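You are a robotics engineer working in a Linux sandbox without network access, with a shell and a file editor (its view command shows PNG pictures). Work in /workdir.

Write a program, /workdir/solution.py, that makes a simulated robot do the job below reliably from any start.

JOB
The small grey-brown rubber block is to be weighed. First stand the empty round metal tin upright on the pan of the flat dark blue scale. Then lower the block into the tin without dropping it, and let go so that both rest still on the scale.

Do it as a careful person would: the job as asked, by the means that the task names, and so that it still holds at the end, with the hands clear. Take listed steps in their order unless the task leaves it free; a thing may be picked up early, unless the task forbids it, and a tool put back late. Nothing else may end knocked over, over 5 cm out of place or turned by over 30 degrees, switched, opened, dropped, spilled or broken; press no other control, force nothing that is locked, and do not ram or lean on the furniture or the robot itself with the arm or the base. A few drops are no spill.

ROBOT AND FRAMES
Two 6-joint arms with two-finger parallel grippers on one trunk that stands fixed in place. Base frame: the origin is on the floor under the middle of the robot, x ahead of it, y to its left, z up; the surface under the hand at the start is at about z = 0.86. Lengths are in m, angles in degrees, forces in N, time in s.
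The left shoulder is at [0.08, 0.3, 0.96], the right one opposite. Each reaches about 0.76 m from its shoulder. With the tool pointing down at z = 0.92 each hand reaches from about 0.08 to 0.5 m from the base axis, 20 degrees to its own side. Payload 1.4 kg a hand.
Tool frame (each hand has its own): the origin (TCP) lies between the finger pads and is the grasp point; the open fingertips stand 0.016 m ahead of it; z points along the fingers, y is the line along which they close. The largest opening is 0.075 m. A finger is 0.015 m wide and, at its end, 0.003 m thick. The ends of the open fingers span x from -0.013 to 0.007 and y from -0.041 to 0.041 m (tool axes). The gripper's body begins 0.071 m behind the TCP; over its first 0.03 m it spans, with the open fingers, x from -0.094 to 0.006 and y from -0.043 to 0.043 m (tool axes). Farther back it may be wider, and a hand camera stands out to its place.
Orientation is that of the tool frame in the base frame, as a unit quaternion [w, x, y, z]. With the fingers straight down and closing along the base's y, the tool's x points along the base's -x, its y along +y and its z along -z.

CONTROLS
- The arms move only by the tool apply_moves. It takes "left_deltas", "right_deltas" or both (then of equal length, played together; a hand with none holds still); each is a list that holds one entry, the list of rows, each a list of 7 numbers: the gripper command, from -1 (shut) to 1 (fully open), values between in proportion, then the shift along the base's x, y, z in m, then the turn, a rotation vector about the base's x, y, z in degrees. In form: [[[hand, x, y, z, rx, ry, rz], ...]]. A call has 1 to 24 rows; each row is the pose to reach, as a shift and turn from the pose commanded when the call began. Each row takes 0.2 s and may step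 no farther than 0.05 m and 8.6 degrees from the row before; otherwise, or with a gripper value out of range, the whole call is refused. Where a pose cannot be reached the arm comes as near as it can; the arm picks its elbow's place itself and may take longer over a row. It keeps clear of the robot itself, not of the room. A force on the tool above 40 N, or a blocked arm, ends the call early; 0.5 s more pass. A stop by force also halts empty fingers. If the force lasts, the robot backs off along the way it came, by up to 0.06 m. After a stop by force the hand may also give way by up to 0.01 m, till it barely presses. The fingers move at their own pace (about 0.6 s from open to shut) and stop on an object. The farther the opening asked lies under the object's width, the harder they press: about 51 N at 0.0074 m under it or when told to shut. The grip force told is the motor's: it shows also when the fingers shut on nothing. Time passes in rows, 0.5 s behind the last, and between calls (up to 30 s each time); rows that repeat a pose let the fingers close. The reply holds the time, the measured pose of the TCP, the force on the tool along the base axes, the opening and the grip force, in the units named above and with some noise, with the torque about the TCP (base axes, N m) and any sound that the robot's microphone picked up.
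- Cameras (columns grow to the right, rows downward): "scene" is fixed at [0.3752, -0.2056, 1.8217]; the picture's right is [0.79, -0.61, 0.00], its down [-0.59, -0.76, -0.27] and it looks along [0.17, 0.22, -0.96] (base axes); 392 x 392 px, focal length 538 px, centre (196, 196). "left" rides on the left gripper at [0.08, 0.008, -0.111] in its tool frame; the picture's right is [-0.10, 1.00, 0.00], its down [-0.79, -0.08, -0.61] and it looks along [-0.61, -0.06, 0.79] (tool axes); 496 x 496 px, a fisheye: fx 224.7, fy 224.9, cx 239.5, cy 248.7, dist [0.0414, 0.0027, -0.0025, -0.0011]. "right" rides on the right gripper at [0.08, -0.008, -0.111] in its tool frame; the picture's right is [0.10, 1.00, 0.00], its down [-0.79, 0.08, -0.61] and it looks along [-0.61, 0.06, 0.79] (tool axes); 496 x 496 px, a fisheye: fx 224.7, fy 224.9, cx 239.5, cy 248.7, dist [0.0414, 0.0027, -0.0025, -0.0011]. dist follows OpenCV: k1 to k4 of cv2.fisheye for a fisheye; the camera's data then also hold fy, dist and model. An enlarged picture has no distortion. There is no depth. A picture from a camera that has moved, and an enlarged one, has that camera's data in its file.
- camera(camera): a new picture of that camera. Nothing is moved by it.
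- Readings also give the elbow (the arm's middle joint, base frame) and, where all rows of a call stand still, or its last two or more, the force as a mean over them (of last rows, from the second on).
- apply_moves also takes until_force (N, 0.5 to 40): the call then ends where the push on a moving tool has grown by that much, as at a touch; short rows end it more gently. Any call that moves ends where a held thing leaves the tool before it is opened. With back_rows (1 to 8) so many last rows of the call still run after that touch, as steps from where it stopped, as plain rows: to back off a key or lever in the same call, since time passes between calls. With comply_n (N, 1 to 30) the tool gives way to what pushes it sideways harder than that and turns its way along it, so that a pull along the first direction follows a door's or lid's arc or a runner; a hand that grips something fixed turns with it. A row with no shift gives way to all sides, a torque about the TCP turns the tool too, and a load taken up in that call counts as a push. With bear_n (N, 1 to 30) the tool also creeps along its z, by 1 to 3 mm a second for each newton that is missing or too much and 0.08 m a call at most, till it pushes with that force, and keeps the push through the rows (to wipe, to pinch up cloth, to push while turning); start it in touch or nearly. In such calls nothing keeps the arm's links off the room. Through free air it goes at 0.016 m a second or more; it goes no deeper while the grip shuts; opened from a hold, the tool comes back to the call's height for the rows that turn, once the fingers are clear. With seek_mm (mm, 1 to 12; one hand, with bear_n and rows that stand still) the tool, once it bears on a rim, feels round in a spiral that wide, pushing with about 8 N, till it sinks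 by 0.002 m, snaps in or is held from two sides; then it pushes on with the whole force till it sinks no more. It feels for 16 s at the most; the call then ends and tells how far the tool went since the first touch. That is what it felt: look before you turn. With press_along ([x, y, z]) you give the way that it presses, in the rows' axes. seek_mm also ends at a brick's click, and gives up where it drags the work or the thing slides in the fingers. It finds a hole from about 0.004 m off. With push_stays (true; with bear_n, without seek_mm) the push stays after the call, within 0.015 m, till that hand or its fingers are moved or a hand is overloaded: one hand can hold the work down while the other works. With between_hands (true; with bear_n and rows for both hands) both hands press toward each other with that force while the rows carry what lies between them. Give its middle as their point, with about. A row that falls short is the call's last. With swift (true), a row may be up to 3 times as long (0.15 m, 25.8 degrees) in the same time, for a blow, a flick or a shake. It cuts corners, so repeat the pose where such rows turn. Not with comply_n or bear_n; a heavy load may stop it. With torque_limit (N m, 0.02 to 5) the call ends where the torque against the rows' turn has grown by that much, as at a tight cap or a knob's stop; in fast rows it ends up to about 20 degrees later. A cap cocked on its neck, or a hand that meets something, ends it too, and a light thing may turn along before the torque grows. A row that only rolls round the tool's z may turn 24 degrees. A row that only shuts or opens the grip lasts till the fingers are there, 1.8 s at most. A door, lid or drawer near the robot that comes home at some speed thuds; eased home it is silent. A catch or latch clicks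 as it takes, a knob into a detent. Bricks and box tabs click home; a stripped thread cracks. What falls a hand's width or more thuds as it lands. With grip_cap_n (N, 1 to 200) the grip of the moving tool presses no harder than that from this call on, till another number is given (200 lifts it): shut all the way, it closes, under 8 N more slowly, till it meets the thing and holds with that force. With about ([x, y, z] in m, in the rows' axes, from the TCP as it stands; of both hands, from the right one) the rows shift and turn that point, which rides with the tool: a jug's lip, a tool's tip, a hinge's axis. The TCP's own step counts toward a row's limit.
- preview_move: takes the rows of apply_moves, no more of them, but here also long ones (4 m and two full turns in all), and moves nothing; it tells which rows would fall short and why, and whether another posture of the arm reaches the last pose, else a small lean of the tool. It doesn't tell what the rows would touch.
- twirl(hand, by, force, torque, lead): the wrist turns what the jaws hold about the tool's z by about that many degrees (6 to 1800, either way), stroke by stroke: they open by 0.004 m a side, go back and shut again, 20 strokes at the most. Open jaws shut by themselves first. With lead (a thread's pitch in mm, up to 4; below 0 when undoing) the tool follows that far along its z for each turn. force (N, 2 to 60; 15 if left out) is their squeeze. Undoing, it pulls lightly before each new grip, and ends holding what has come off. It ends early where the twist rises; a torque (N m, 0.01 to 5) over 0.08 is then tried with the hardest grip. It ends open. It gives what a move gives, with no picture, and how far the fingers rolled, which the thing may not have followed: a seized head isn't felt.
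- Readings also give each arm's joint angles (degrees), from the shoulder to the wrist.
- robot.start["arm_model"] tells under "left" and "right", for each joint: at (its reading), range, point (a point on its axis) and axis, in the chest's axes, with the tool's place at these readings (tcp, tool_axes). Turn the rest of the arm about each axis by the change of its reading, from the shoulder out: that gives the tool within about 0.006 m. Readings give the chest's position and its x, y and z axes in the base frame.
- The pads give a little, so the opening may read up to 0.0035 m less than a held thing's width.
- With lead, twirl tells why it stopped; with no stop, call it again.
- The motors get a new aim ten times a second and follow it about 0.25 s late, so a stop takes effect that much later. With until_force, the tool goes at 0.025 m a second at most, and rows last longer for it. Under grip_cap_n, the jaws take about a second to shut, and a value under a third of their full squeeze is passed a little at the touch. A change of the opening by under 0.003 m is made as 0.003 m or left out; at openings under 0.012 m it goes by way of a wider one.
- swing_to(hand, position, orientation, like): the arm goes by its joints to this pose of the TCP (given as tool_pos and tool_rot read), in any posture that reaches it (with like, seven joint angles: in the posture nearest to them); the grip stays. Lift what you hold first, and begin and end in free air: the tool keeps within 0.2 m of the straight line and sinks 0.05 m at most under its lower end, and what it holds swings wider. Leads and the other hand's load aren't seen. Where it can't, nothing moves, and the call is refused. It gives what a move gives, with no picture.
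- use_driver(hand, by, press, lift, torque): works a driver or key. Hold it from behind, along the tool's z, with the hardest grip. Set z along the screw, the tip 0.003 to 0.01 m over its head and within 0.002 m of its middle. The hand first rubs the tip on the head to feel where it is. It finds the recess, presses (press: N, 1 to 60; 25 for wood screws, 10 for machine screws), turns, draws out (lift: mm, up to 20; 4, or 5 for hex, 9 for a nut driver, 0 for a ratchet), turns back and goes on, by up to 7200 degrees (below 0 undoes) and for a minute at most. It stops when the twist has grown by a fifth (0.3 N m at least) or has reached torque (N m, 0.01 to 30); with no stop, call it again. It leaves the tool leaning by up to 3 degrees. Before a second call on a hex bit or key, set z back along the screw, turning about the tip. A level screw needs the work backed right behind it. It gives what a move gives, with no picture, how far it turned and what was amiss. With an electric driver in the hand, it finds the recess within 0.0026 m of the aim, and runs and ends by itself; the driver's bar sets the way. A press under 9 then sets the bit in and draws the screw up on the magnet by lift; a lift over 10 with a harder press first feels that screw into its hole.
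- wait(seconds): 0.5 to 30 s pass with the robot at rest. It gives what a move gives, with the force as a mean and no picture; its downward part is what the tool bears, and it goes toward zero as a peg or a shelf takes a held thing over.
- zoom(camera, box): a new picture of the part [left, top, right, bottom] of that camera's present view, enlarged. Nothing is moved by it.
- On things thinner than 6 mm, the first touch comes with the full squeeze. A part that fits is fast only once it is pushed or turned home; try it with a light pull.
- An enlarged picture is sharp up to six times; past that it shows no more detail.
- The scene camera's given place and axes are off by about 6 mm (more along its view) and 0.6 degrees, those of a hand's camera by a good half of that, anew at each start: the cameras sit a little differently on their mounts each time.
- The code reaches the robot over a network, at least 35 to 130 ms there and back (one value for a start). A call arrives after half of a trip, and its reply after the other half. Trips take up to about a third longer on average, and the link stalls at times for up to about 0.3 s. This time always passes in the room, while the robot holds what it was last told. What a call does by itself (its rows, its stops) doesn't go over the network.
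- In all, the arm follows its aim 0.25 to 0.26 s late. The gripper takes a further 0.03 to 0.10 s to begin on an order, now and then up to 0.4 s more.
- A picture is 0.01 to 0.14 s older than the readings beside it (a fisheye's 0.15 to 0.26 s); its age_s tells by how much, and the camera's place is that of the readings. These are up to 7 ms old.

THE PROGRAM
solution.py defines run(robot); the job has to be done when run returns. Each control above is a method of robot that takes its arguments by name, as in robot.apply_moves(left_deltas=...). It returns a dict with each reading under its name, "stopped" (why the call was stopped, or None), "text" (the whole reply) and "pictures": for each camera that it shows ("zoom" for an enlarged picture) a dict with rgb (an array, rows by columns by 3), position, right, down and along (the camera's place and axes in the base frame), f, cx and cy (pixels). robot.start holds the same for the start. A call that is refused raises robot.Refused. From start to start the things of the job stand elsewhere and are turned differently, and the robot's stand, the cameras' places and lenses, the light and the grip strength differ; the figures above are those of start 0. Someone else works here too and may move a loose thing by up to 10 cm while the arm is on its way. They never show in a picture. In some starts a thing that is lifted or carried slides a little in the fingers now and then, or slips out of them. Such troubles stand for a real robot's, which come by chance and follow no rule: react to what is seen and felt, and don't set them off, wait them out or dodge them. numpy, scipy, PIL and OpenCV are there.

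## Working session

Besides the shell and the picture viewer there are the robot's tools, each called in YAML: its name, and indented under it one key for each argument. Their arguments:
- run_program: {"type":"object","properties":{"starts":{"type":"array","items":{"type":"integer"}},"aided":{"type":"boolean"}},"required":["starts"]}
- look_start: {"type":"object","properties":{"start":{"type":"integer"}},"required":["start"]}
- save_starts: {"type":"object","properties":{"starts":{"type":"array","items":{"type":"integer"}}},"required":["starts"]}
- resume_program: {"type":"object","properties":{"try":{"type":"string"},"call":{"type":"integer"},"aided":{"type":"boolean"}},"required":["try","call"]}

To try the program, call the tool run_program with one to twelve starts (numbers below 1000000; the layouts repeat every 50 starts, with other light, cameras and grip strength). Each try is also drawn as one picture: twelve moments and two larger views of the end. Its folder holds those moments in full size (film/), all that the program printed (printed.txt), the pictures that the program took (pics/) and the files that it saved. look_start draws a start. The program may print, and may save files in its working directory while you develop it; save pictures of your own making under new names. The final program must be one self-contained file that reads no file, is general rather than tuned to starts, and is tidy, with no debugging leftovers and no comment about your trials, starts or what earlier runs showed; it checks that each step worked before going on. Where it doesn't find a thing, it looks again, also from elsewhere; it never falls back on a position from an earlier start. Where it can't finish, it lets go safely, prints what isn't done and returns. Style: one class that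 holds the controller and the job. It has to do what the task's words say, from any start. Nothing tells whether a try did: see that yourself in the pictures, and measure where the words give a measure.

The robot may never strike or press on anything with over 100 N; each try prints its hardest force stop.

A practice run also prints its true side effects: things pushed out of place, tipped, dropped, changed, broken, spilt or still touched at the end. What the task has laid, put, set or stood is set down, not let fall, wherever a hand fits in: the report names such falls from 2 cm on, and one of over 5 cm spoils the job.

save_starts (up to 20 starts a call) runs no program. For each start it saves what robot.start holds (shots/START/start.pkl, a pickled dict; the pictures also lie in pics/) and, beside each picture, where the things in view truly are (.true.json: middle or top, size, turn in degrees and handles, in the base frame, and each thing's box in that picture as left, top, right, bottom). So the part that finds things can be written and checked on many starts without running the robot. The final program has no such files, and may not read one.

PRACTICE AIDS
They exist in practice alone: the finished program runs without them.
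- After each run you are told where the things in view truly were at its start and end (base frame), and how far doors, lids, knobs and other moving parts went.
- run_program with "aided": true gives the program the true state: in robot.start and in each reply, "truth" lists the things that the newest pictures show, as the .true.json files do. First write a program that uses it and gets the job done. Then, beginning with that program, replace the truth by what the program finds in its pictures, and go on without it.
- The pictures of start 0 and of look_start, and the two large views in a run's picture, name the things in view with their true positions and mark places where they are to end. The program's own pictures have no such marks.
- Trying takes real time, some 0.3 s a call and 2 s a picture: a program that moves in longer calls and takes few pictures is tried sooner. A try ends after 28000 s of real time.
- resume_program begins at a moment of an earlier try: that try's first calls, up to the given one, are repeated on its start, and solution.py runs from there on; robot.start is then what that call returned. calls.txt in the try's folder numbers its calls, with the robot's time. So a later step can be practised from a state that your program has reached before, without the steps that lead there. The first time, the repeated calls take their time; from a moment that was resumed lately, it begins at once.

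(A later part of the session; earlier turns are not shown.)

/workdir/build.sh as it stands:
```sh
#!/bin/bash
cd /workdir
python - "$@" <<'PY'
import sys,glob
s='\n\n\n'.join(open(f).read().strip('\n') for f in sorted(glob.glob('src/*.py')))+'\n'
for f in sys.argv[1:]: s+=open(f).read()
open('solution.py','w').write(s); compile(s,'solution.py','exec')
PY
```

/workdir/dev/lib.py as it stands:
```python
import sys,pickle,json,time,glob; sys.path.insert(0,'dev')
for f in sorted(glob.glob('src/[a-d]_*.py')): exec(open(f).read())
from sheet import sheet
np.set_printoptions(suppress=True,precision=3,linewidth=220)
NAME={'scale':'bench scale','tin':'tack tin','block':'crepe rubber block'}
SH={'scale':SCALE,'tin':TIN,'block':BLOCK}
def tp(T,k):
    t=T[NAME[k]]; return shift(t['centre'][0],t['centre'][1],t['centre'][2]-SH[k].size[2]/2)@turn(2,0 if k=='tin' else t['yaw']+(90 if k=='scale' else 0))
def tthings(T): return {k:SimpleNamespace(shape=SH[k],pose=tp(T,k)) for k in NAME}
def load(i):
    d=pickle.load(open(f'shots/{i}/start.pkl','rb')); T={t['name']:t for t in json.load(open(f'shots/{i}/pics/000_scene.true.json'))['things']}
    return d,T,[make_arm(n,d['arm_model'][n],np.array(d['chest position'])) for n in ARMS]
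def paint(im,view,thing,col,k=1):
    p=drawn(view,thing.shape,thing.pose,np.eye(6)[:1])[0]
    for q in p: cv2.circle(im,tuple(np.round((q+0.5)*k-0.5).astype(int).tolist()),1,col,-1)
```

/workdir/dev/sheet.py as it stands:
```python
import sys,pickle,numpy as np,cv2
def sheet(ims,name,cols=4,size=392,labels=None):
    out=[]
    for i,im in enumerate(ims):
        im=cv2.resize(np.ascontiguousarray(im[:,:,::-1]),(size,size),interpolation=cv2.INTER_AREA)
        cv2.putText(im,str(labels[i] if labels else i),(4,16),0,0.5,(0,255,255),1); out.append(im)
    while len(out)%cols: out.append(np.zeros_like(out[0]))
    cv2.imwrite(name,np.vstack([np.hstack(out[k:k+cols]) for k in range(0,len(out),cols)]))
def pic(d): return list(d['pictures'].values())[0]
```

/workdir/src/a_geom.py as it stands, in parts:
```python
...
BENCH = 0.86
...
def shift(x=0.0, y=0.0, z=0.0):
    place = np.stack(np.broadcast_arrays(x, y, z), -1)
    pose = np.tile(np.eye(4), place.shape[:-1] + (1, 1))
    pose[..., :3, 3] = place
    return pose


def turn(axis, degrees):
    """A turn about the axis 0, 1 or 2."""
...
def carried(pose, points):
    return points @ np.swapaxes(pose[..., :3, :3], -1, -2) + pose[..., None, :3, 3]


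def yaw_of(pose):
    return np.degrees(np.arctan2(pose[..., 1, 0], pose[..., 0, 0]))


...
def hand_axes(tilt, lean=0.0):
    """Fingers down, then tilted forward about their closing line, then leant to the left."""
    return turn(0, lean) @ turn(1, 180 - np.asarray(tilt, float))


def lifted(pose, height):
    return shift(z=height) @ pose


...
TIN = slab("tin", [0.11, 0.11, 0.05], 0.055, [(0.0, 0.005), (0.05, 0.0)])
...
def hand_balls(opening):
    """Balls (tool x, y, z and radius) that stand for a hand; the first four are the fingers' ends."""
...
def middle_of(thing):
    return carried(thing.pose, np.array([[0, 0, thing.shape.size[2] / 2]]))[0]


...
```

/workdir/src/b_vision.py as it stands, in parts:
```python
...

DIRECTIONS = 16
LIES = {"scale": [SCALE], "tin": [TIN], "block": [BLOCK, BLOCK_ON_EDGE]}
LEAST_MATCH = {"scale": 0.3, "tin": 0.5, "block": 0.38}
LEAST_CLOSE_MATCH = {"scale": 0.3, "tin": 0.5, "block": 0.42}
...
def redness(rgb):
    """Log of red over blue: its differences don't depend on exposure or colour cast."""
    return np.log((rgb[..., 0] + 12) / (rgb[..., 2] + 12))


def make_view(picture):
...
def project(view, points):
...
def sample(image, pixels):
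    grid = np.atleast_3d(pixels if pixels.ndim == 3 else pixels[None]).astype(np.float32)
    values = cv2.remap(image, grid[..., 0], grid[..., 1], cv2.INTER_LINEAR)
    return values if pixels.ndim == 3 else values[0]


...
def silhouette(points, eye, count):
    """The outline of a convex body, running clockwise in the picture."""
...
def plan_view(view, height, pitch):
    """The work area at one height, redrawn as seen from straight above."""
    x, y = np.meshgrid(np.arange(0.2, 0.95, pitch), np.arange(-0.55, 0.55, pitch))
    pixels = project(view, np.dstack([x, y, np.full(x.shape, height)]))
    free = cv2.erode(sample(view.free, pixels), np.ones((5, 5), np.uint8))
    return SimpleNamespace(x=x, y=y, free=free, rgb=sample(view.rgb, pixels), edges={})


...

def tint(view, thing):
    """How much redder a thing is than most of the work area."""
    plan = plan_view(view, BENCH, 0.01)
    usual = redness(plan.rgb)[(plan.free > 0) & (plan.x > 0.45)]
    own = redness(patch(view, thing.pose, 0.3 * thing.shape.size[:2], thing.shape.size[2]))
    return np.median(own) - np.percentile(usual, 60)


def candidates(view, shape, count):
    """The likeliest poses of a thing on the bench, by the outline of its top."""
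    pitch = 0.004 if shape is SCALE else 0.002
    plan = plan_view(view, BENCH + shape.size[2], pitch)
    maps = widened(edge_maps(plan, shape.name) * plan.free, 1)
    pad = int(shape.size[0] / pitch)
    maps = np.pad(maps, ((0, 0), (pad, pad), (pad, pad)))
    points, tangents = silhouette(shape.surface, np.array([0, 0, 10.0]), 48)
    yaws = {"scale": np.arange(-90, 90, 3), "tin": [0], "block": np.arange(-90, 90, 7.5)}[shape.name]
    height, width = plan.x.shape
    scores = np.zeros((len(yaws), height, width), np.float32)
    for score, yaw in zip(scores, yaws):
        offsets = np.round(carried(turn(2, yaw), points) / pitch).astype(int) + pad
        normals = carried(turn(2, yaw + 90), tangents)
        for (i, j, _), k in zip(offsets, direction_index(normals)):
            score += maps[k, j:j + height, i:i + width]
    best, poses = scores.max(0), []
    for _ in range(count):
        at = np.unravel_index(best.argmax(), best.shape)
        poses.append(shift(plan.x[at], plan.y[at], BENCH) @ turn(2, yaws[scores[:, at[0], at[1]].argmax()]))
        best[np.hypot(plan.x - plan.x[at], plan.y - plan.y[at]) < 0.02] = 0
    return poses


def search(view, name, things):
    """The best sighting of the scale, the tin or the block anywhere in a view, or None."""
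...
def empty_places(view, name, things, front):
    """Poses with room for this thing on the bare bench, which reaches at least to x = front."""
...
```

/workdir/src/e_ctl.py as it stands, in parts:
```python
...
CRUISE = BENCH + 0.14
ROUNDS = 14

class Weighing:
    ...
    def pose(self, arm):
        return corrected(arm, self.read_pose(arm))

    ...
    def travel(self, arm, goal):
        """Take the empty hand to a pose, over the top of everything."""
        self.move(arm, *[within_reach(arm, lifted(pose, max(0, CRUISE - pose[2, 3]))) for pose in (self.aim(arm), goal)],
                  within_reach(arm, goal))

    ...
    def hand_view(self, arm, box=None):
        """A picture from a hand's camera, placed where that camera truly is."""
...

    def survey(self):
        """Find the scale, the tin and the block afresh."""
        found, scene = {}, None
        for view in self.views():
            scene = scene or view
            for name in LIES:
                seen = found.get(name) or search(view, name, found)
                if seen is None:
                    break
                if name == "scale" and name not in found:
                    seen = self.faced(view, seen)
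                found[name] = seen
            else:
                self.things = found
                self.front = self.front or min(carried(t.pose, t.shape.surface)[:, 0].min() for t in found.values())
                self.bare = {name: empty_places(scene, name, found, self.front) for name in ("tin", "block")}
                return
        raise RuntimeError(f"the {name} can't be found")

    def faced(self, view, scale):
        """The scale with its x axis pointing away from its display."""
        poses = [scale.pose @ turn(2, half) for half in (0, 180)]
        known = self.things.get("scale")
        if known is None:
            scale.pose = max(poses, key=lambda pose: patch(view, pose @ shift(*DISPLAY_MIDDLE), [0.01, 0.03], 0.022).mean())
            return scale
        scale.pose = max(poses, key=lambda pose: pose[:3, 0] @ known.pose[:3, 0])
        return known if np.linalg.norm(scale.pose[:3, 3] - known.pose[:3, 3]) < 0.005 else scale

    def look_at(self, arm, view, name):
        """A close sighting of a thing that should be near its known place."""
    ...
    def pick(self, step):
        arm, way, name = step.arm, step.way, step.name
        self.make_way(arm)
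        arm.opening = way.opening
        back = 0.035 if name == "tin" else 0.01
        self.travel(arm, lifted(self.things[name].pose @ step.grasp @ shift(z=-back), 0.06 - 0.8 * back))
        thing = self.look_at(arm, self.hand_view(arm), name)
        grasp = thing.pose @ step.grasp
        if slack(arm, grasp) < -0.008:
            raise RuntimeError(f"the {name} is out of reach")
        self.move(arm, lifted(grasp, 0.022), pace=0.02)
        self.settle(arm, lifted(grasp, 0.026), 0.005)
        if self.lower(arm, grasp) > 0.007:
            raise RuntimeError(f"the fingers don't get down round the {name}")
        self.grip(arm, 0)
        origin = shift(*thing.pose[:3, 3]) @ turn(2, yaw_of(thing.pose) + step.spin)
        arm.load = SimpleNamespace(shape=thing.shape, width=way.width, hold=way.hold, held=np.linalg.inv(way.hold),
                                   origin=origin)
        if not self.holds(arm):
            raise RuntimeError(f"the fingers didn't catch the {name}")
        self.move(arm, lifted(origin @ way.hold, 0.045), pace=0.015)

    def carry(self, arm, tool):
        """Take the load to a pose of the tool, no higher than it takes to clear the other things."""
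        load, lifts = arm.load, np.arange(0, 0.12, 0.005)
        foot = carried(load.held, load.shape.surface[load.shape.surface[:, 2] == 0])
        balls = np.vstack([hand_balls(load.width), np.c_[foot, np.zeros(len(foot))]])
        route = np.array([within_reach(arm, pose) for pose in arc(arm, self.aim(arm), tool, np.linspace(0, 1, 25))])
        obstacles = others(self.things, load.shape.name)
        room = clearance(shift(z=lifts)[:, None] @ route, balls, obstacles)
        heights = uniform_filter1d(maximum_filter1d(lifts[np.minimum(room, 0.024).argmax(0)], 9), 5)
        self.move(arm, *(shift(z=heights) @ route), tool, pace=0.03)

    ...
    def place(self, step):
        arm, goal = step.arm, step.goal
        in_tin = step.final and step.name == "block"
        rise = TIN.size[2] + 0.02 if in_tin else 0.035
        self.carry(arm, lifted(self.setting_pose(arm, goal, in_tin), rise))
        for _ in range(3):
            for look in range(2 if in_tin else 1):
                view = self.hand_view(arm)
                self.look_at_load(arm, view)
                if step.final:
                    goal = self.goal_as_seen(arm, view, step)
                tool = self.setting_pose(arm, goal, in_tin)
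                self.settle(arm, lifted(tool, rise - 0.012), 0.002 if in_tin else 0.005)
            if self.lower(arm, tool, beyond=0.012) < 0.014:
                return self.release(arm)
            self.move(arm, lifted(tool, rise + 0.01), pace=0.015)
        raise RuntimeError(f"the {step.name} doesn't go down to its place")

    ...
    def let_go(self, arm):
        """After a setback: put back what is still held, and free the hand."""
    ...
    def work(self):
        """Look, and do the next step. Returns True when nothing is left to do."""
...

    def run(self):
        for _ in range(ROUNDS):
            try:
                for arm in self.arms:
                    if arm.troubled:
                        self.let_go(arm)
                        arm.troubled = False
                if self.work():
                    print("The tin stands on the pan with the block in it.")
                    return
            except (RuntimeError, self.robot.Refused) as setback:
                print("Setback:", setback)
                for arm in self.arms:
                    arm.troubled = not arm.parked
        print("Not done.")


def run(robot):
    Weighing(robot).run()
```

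View /workdir/runs/007_start4/film.png

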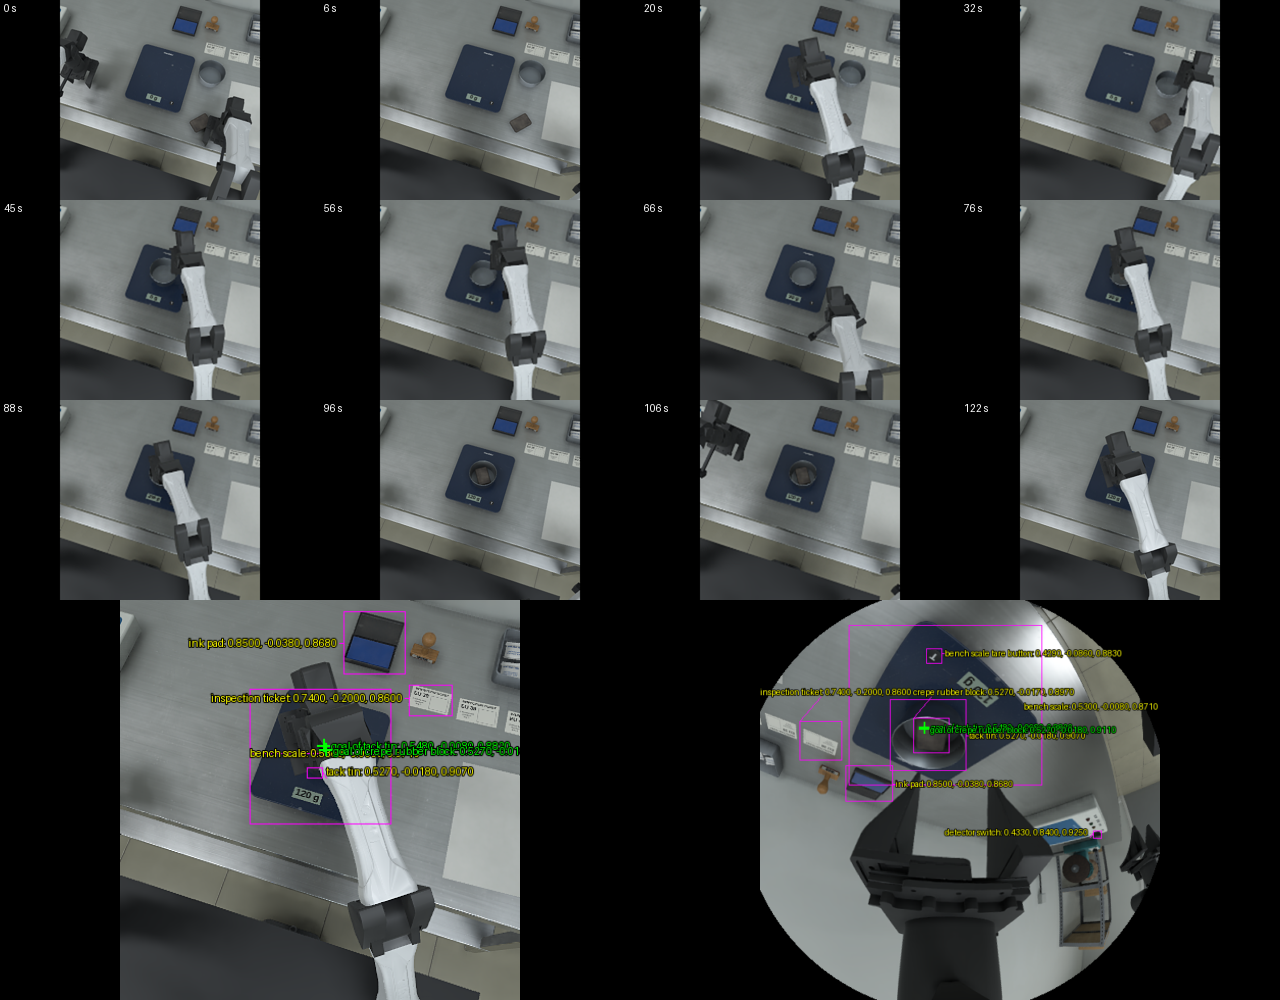

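```bash
cd /workdir && python - <<'E'
import json
for i in range(35):
    for c in ('scene','left'):
        for t in json.load(open(f'shots/{i}/pics/000_{c}.true.json'))['things']:
            if 'detector' in t['name']: print(i,c,t)
E
```

```text
32 scene {'name': 'detector switch', 'centre': [0.433, 0.69, 0.925], 'handles': [[0.433, 0.69, 0.93]], 'moves': 'turns', 'axis': [0.0, 0.0, -1.0], 'pivot': [0.433, 0.69, 0.915], 'now': 0.0, 'shut_open': [0.0, 90.0]}
32 left {'name': 'detector switch', 'centre': [0.433, 0.69, 0.925], 'handles': [[0.433, 0.69, 0.93]], 'moves': 'turns', 'axis': [0.0, 0.0, -1.0], 'pivot': [0.433, 0.69, 0.915], 'now': 0.0, 'shut_open': [0.0, 90.0], 'box': [500, 307, 503, 314]}
```

```bash
cd /workdir && python - <<'E'
exec(open('dev/lib.py').read())
ims=[]
for i in (32,4,19,7):
    d,T,arms=load(i); print(i,T['bench scale']['centre'])
    v=make_view(d['pictures']['scene']); im=cv2.resize(d['pictures']['scene']['rgb'],None,fx=2,fy=2)
    for arm in arms[:1]:
        for out in (40,62):
            P=shift(*arm.base) @ turn(2, out * arm.side) @ shift(0.28, 0, 1.03) @ hand_axes(20)
            B=hand_balls(0.075); C=carried(P,B[:,:3]); 
            if i==32: print(out,C.round(3))
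    ims.append(im); ims.append(cv2.resize(d['pictures']['left']['rgb'],(784,784)))
sheet(ims,'v.png',4,490,[str(k) for k in range(8)])
E
```

```text
32 [0.53, 0.14, 0.871]
40 [[0.252 0.513 1.019]
 [0.303 0.453 1.019]
 [0.251 0.514 1.031]
 [0.304 0.452 1.031]
 [0.251 0.515 1.048]
 [0.305 0.45  1.048]
 [0.249 0.521 1.07 ]
 [0.31  0.448 1.07 ]
 [0.281 0.547 1.103]
 [0.342 0.475 1.103]
 [0.231 0.489 1.105]
 [0.276 0.436 1.105]
 [0.28  0.531 1.134]
 [0.325 0.477 1.134]
 [0.179 0.4   1.11 ]
 [0.208 0.424 1.137]
 [0.263 0.47  1.201]]
62 [[0.159 0.57  1.019]
 [0.228 0.533 1.019]
 [0.158 0.57  1.031]
 [0.229 0.532 1.031]
 [0.156 0.571 1.048]
 [0.231 0.531 1.048]
 [0.153 0.576 1.07 ]
 [0.237 0.531 1.07 ]
 [0.172 0.612 1.103]
 [0.256 0.568 1.103]
 [0.148 0.54  1.105]
 [0.21  0.507 1.105]
 [0.178 0.596 1.134]
 [0.24  0.563 1.134]
 [0.133 0.437 1.11 ]
 [0.151 0.471 1.137]
 [0.184 0.534 1.201]]
4 [0.53, -0.008, 0.871]
19 [0.434, 0.1, 0.871]
7 [0.53, 0.128, 0.871]
```

View /workdir/v.png

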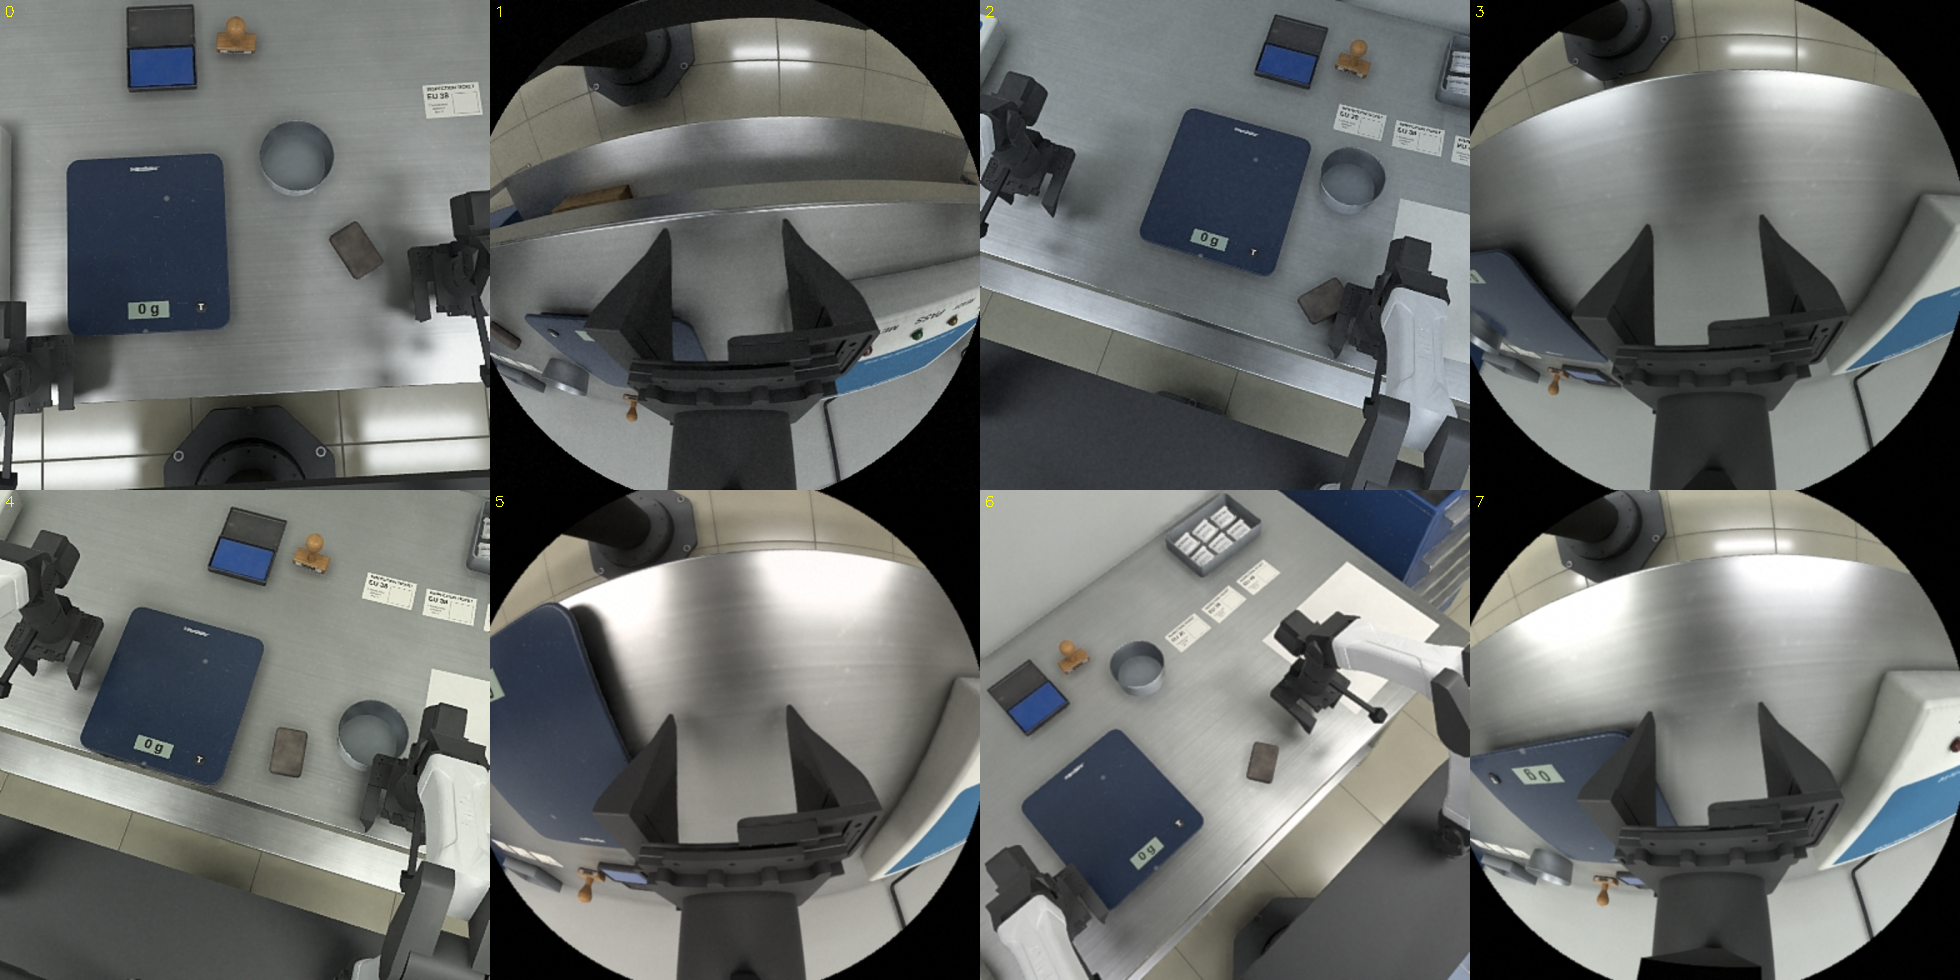

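```bash
cd /workdir && cp -r src old/src2 && python - <<'E'
import re
p='src/b_vision.py'; s=open(p).read()
old=s[s.index('def tint(view, thing):'):s.index('def candidates(')]
new='''def tint(view, thing):
    """How much redder a thing is than most of the work area. Of the tin, only what lies near its wall counts."""
    plan, shape = plan_view(view, BENCH, 0.01), thing.shape
    usual = redness(plan.rgb)[(plan.free > 0) & (plan.x > 0.45)]
    part = 0.85 if shape is TIN else 0.55
    ring = silhouette(shape.surface, ZENITH, 100)[0] * [part, part, 0] + [0, 0, shape.size[2]]
    own = redness(sample(view.rgb, project(view, carried(thing.pose, ring))))
    return np.median(own) - np.percentile(usual, 60)


'''
s=s.replace(old,new).replace("np.array([0, 0, 10.0]), 48","ZENITH, 48").replace("DIRECTIONS = 16\n","DIRECTIONS = 16\nZENITH = np.array([0, 0, 10.0])\n")
open(p,'w').write(s)
E
cat > dev/t_scene.py <<'E'
exec(open('dev/lib.py').read())
from multiprocessing import Pool
def one(i):
    d,T,arms=load(i); v=make_view(d['pictures']['scene']); s=f'{i:2d}'; t0=time.time(); things={}
    for k in NAME:
        f=search(v,k,things)
        if f is None: s+=f' | {k} NONE'; continue
        things[k]=f; e=(f.pose[:3,3]-tp(T,k)[:3,3])*1000
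        s+=f" | {k} {e.round(0)} {(yaw_of(f.pose)-yaw_of(tp(T,k))+90)%180-90:.1f} m{f.match:.2f} t{tint(v,f):.2f} h{f.shape.size[2]}"
    return s+' %.1f'%(time.time()-t0)
for s in Pool(2).map(one,range(35)): print(s)
E
python dev/t_scene.py
python - <<'E'
exec(open('/workdir/dev/lib.py').read())
import os; os.chdir('/workdir')
for run in('007_start1','007_start4','007_start9'):
    P,F=pickle.load(open(f'runs/{run}/log.pkl','rb'))
    for n,p in enumerate(P[:14]):
        if p.get('model')=='fisheye' or p['position'][2]<1.5: continue
        v=make_view(p); things={}; s=f'{run} {n}'
        for k in NAME:
            f=search(v,k,things)
            if f is None: s+=f' | {k} NONE'; continue
            things[k]=f; s+=f" | {k} {middle_of(f)} {yaw_of(f.pose):.0f} m{f.match:.2f} t{tint(v,f):.2f} h{f.shape.size[2]}"
        print(s)
E
```

```text
 0 | scale [-2. -1.  0.] -0.0 m0.58 t-0.42 h0.022 | tin [-4.  0.  0.] 0.0 m0.75 t-0.10 h0.05 | block [-3.  0.  0.] 1.3 m0.55 t0.11 h0.022 1.8
 1 | scale [12. -5.  0.] 0.3 m0.61 t-0.39 h0.022 | tin [16. -7.  0.] 0.0 m0.72 t-0.09 h0.05 | block [14. -6.  0.] 0.3 m0.60 t0.11 h0.022 1.9
 2 | scale [-0. -9.  0.] 0.5 m0.57 t-0.40 h0.022 | tin [-0. -7.  0.] 0.0 m0.69 t-0.08 h0.05 | block [ 1. -8.  0.] 2.2 m0.55 t0.11 h0.022 1.9
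 3 | scale [-7.  5.  0.] 0.8 m0.61 t-0.45 h0.022 | tin [-4.  7.  0.] 0.0 m0.79 t-0.09 h0.05 | block [-2.  4.  0.] 2.0 m0.70 t0.11 h0.022 1.8
 4 | scale [ 2. -2.  0.] -0.5 m0.60 t-0.37 h0.022 | tin [-2. -1.  0.] 0.0 m0.72 t-0.09 h0.05 | block [-1.  1.  0.] -0.5 m0.47 t0.11 h0.022 1.8
 5 | scale [-4. 10.  0.] 0.3 m0.59 t-0.44 h0.022 | tin [-2.  9.  0.] 0.0 m0.72 t-0.08 h0.05 | block NONE 1.9
 6 | scale [-2. -1.  0.] 0.2 m0.46 t-0.37 h0.022 | tin [-3.  1.  0.] 0.0 m0.72 t-0.09 h0.05 | block [-1.  1.  0.] -0.7 m0.56 t0.11 h0.022 1.5
 7 | scale [-7.  2.  0.] -0.3 m0.53 t-0.36 h0.022 | tin [-11.   2.   0.] 0.0 m0.70 t-0.10 h0.05 | block [-10.   3.   0.] -1.4 m0.58 t0.11 h0.022 1.5
 8 | scale [ 8. -2.  0.] 0.4 m0.46 t-0.37 h0.022 | tin [ 9. -0.  0.] 0.0 m0.74 t-0.09 h0.05 | block [ 9. -2.  0.] 0.4 m0.54 t0.11 h0.022 1.5
 9 | scale [ 5. -0.  0.] 0.2 m0.62 t-0.46 h0.022 | tin [ 6. -2.  0.] 0.0 m0.67 t-0.08 h0.05 | block [ 5. -2.  0.] -0.1 m0.59 t0.11 h0.022 1.7
10 | scale [-10.   7.   0.] 0.3 m0.55 t-0.42 h0.022 | tin [-11.   8.   0.] 0.0 m0.71 t-0.10 h0.05 | block [-9.  8.  0.] 0.3 m0.57 t0.11 h0.022 1.9
11 | scale [7. 2. 0.] -0.1 m0.42 t-0.33 h0.022 | tin [ 8. -0.  0.] 0.0 m0.74 t-0.09 h0.05 | block [5. 1. 0.] -0.6 m0.61 t0.11 h0.022 1.8
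12 | scale [-6.  2.  0.] 0.2 m0.37 t-0.33 h0.022 | tin [-6.  5.  0.] 0.0 m0.68 t-0.09 h0.05 | block [-3.  3.  0.] 0.2 m0.53 t0.11 h0.022 1.9
13 | scale [13. -4.  0.] -0.6 m0.53 t-0.43 h0.022 | tin [11. -5.  0.] 0.0 m0.74 t-0.08 h0.05 | block [11. -2.  0.] -0.6 m0.65 t0.11 h0.022 1.9
14 | scale [-14.   6.   0.] 0.8 m0.60 t-0.44 h0.022 | tin [-13.   7.   0.] 0.0 m0.75 t-0.09 h0.05 | block [-11.   4.   0.] -0.7 m0.58 t0.11 h0.022 1.6
15 | scale [-6.  3.  0.] -0.2 m0.62 t-0.44 h0.022 | tin [-7.  3.  0.] 0.0 m0.73 t-0.08 h0.05 | block [-6.  4.  0.] 0.4 m0.60 t0.12 h0.022 1.6
16 | scale [ -5. -10.   0.] -0.3 m0.62 t-0.42 h0.022 | tin [ -7. -10.   0.] 0.0 m0.73 t-0.09 h0.05 | block [ -6. -10.   0.] 0.1 m0.65 t0.11 h0.022 1.6
17 | scale [ 9. -1.  0.] 0.1 m0.51 t-0.45 h0.022 | tin [9. 0. 0.] 0.0 m0.63 t-0.10 h0.05 | block [ 8. -1.  0.] -1.0 m0.58 t0.11 h0.022 2.0
18 | scale [ 1. 11.  0.] 0.9 m0.60 t-0.41 h0.022 | tin [ 5. 15.  0.] 0.0 m0.71 t-0.08 h0.05 | block [ 5. 13.  0.] 3.1 m0.60 t0.12 h0.022 1.8
19 | scale [ 8. 10.  0.] 0.2 m0.62 t-0.40 h0.022 | tin [ 9. 10.  0.] 0.0 m0.70 t-0.09 h0.05 | block [ 9. 10.  0.] 0.5 m0.65 t0.12 h0.022 1.9
20 | scale [-3. -7.  0.] 0.4 m0.64 t-0.45 h0.022 | tin [-2. -8.  0.] 0.0 m0.78 t-0.09 h0.05 | block NONE 1.4
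21 | scale [ -2. -14.   0.] 0.1 m0.51 t-0.40 h0.022 | tin [ -1. -14.   0.] 0.0 m0.81 t-0.08 h0.05 | block [ -2. -15.   0.] 0.1 m0.46 t0.11 h0.022 1.3
22 | scale [9. 0. 0.] -0.3 m0.64 t-0.45 h0.022 | tin [6. 0. 0.] 0.0 m0.79 t-0.09 h0.05 | block [7. 2. 0.] -0.8 m0.56 t0.11 h0.022 1.4
23 | scale [ 2. -6.  0.] 0.3 m0.58 t-0.40 h0.022 | tin [-0. -1.  0.] 0.0 m0.74 t-0.10 h0.05 | block [ 2. -2.  0.] 0.5 m0.55 t0.11 h0.022 1.3
24 | scale [-3.  3.  0.] -0.0 m0.57 t-0.45 h0.022 | tin [-4.  5.  0.] 0.0 m0.75 t-0.10 h0.05 | block [-2.  4.  0.] 0.3 m0.50 t0.09 h0.022 1.6
25 | scale [4. 5. 0.] 0.0 m0.61 t-0.45 h0.022 | tin [4. 4. 0.] 0.0 m0.71 t-0.09 h0.05 | block [4. 4. 0.] 1.0 m0.53 t0.09 h0.022 1.9
26 | scale [ 8. -2.  0.] 0.2 m0.54 t-0.43 h0.022 | tin [ 8. -2.  0.] 0.0 m0.74 t-0.09 h0.05 | block NONE 1.4
27 | scale [-4.  9.  0.] 0.4 m0.60 t-0.43 h0.022 | tin [-3.  8.  0.] 0.0 m0.63 t-0.09 h0.05 | block [-1.  7.  0.] 0.9 m0.60 t0.11 h0.022 1.8
28 | scale [ 8. -6.  0.] -0.6 m0.64 t-0.42 h0.022 | tin [ 5. -6.  0.] 0.0 m0.77 t-0.09 h0.05 | block [ 5. -4.  0.] -1.0 m0.50 t0.10 h0.022 1.5
29 | scale [-2.  2.  0.] 0.2 m0.59 t-0.41 h0.022 | tin [-1.  1.  0.] 0.0 m0.74 t-0.09 h0.05 | block [-1.  1.  0.] -0.0 m0.59 t0.11 h0.022 1.5
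30 | scale [ -1. -12.   0.] 0.2 m0.62 t-0.43 h0.022 | tin [  1. -12.   0.] 0.0 m0.74 t-0.09 h0.05 | block [  0. -13.   0.] 0.2 m0.62 t0.11 h0.022 1.4
31 | scale [-15. -12.   0.] -0.1 m0.55 t-0.43 h0.022 | tin [-17. -10.   0.] 0.0 m0.72 t-0.11 h0.05 | block [-14. -11.   0.] 0.9 m0.55 t0.10 h0.022 1.8
32 | scale [-5.  8.  0.] 0.1 m0.65 t-0.43 h0.022 | tin [-4.  7.  0.] 0.0 m0.77 t-0.09 h0.05 | block [-4.  7.  0.] 0.4 m0.64 t0.11 h0.022 1.4
33 | scale [-0.  7.  0.] 0.5 m0.63 t-0.44 h0.022 | tin [1. 7. 0.] 0.0 m0.71 t-0.08 h0.05 | block [2. 5. 0.] 1.1 m0.55 t0.11 h0.022 1.3
34 | scale [ 6. -5.  0.] -0.0 m0.55 t-0.44 h0.022 | tin [ 5. -6.  0.] 0.0 m0.73 t-0.08 h0.05 | block [ 6. -6.  0.] -0.0 m0.57 t0.12 h0.022 1.2
007_start1 0 | scale [0.526 0.145 0.871] 0 m0.64 t-0.40 h0.022 | tin [ 0.611 -0.149  0.885] 0 m0.72 t-0.09 h0.05 | block [ 0.448 -0.036  0.871] 22 m0.60 t0.11 h0.022
007_start1 7 | scale [0.526 0.145 0.871] 0 m0.64 t-0.38 h0.022 | tin [0.536 0.138 0.907] 0 m0.67 t-0.09 h0.05 | block [ 0.448 -0.036  0.871] 22 m0.59 t0.11 h0.022
007_start1 11 | scale [0.526 0.145 0.871] 0 m0.64 t-0.39 h0.022 | tin [0.54  0.14  0.907] 0 m0.73 t-0.05 h0.05 | block [0.537 0.14  0.897] -19 m0.60 t0.11 h0.022
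007_start1 12 | scale [0.526 0.145 0.871] 0 m0.64 t-0.38 h0.022 | tin [0.54  0.14  0.907] 0 m0.72 t-0.06 h0.05 | block [0.537 0.139 0.897] -19 m0.60 t0.10 h0.022
007_start4 0 | scale [ 0.532 -0.01   0.871] -0 m0.60 t-0.36 h0.022 | tin [ 0.601 -0.21   0.885] 0 m0.72 t-0.10 h0.05 | block [ 0.387 -0.22   0.871] -44 m0.63 t0.10 h0.022
007_start4 7 | scale [ 0.532 -0.01   0.871] -1 m0.60 t-0.36 h0.022 | tin [ 0.525 -0.021  0.907] 0 m0.66 t-0.09 h0.05 | block [ 0.387 -0.22   0.871] -44 m0.62 t0.11 h0.022
007_start4 11 | scale [ 0.532 -0.01   0.871] -1 m0.60 t-0.35 h0.022 | tin [ 0.527 -0.022  0.907] 0 m0.76 t-0.05 h0.05 | block [ 0.525 -0.021  0.897] 29 m0.65 t0.10 h0.022
007_start4 12 | scale [ 0.532 -0.01   0.871] -0 m0.60 t-0.36 h0.022 | tin [ 0.527 -0.021  0.907] 0 m0.76 t-0.05 h0.05 | block [ 0.525 -0.021  0.897] 30 m0.64 t0.10 h0.022
007_start9 0 | scale [0.681 0.099 0.871] 0 m0.61 t-0.45 h0.022 | tin [ 0.722 -0.197  0.885] 0 m0.68 t-0.08 h0.05 | block [ 0.499 -0.115  0.871] -14 m0.59 t0.11 h0.022
007_start9 7 | scale [0.681 0.099 0.871] 0 m0.61 t-0.45 h0.022 | tin [ 0.624 -0.083  0.885] 0 m0.65 t-0.08 h0.05 | block [ 0.499 -0.115  0.871] -13 m0.59 t0.10 h0.022
007_start9 10 | scale [0.681 0.1   0.871] 0 m0.61 t-0.43 h0.022 | tin [0.668 0.125 0.907] 0 m0.65 t-0.09 h0.05 | block [ 0.499 -0.115  0.871] -13 m0.58 t0.11 h0.022
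```

```bash
cd /workdir && python - <<'E'
p='src/e_ctl.py'; s=open(p).read()
old=s[s.index('    def survey(self):'):s.index('    def faced(')]
new='''    def survey(self):
        """Find the scale, the tin and the block afresh."""
        found, views = {}, []
        for view in self.views():
            views.append(view)
            unsearched = [view]
            for name in [name for name in LIES if name not in found]:
                for where in unsearched:
                    seen = search(where, name, found)
                    if seen:
                        found[name] = self.faced(where, seen) if name == "scale" else seen
                        break
                else:
                    break
                unsearched = views
            else:
                self.things = found
                self.front = self.front or min(carried(t.pose, t.shape.surface)[:, 0].min() for t in found.values())
                self.bare = {name: empty_places(views[0], name, found, self.front) for name in ("tin", "block")}
                return
        raise LookupError(f"the {name} can't be found")

'''
s=s.replace(old,new)
s=s.replace('''        self.travel(arm, lifted(self.things[name].pose @ step.grasp @ shift(z=-back), 0.06 - 0.8 * back))
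        thing = self.look_at(arm, self.hand_view(arm), name)
''','''        self.travel(arm, lifted(self.things[name].pose @ step.grasp @ shift(z=-back), 0.06 - 0.8 * back))
        thing = self.look_at(arm, self.hand_view(arm), name)
        if np.linalg.norm(middle_of(thing) - middle_of(self.things[name])) > 0.025:
            raise RuntimeError(f"the {name} has moved")
''')
s=s.replace("np.minimum(room, 0.024)","np.minimum(room, 0.03)")
s=s.replace("rise = TIN.size[2] + 0.02 if in_tin else 0.035","rise = TIN.size[2] + 0.022 if in_tin else 0.038")
old=s[s.index('    def run(self):'):s.index('def run(robot):')]
new='''    def free_hands(self):
        for arm in self.arms:
            if arm.troubled:
                self.let_go(arm)
                arm.troubled = False

    def run(self):
        patience = PATIENCE
        while patience > 0:
            try:
                self.free_hands()
                if self.work():
                    print("Done: the tin stands on the pan with the block in it.")
                    return
                patience -= 1
            except (RuntimeError, LookupError, self.robot.Refused) as setback:
                print("Setback:", setback)
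                patience -= 5 if isinstance(setback, LookupError) else 1
                for arm in self.arms:
                    arm.troubled = not arm.parked
        print("Not done.")


'''
s=s.replace(old,new).replace("ROUNDS = 14","PATIENCE = 14")
open(p,'w').write(s)
E
./build.sh dev/debug.py
```

```text
(no output)
```

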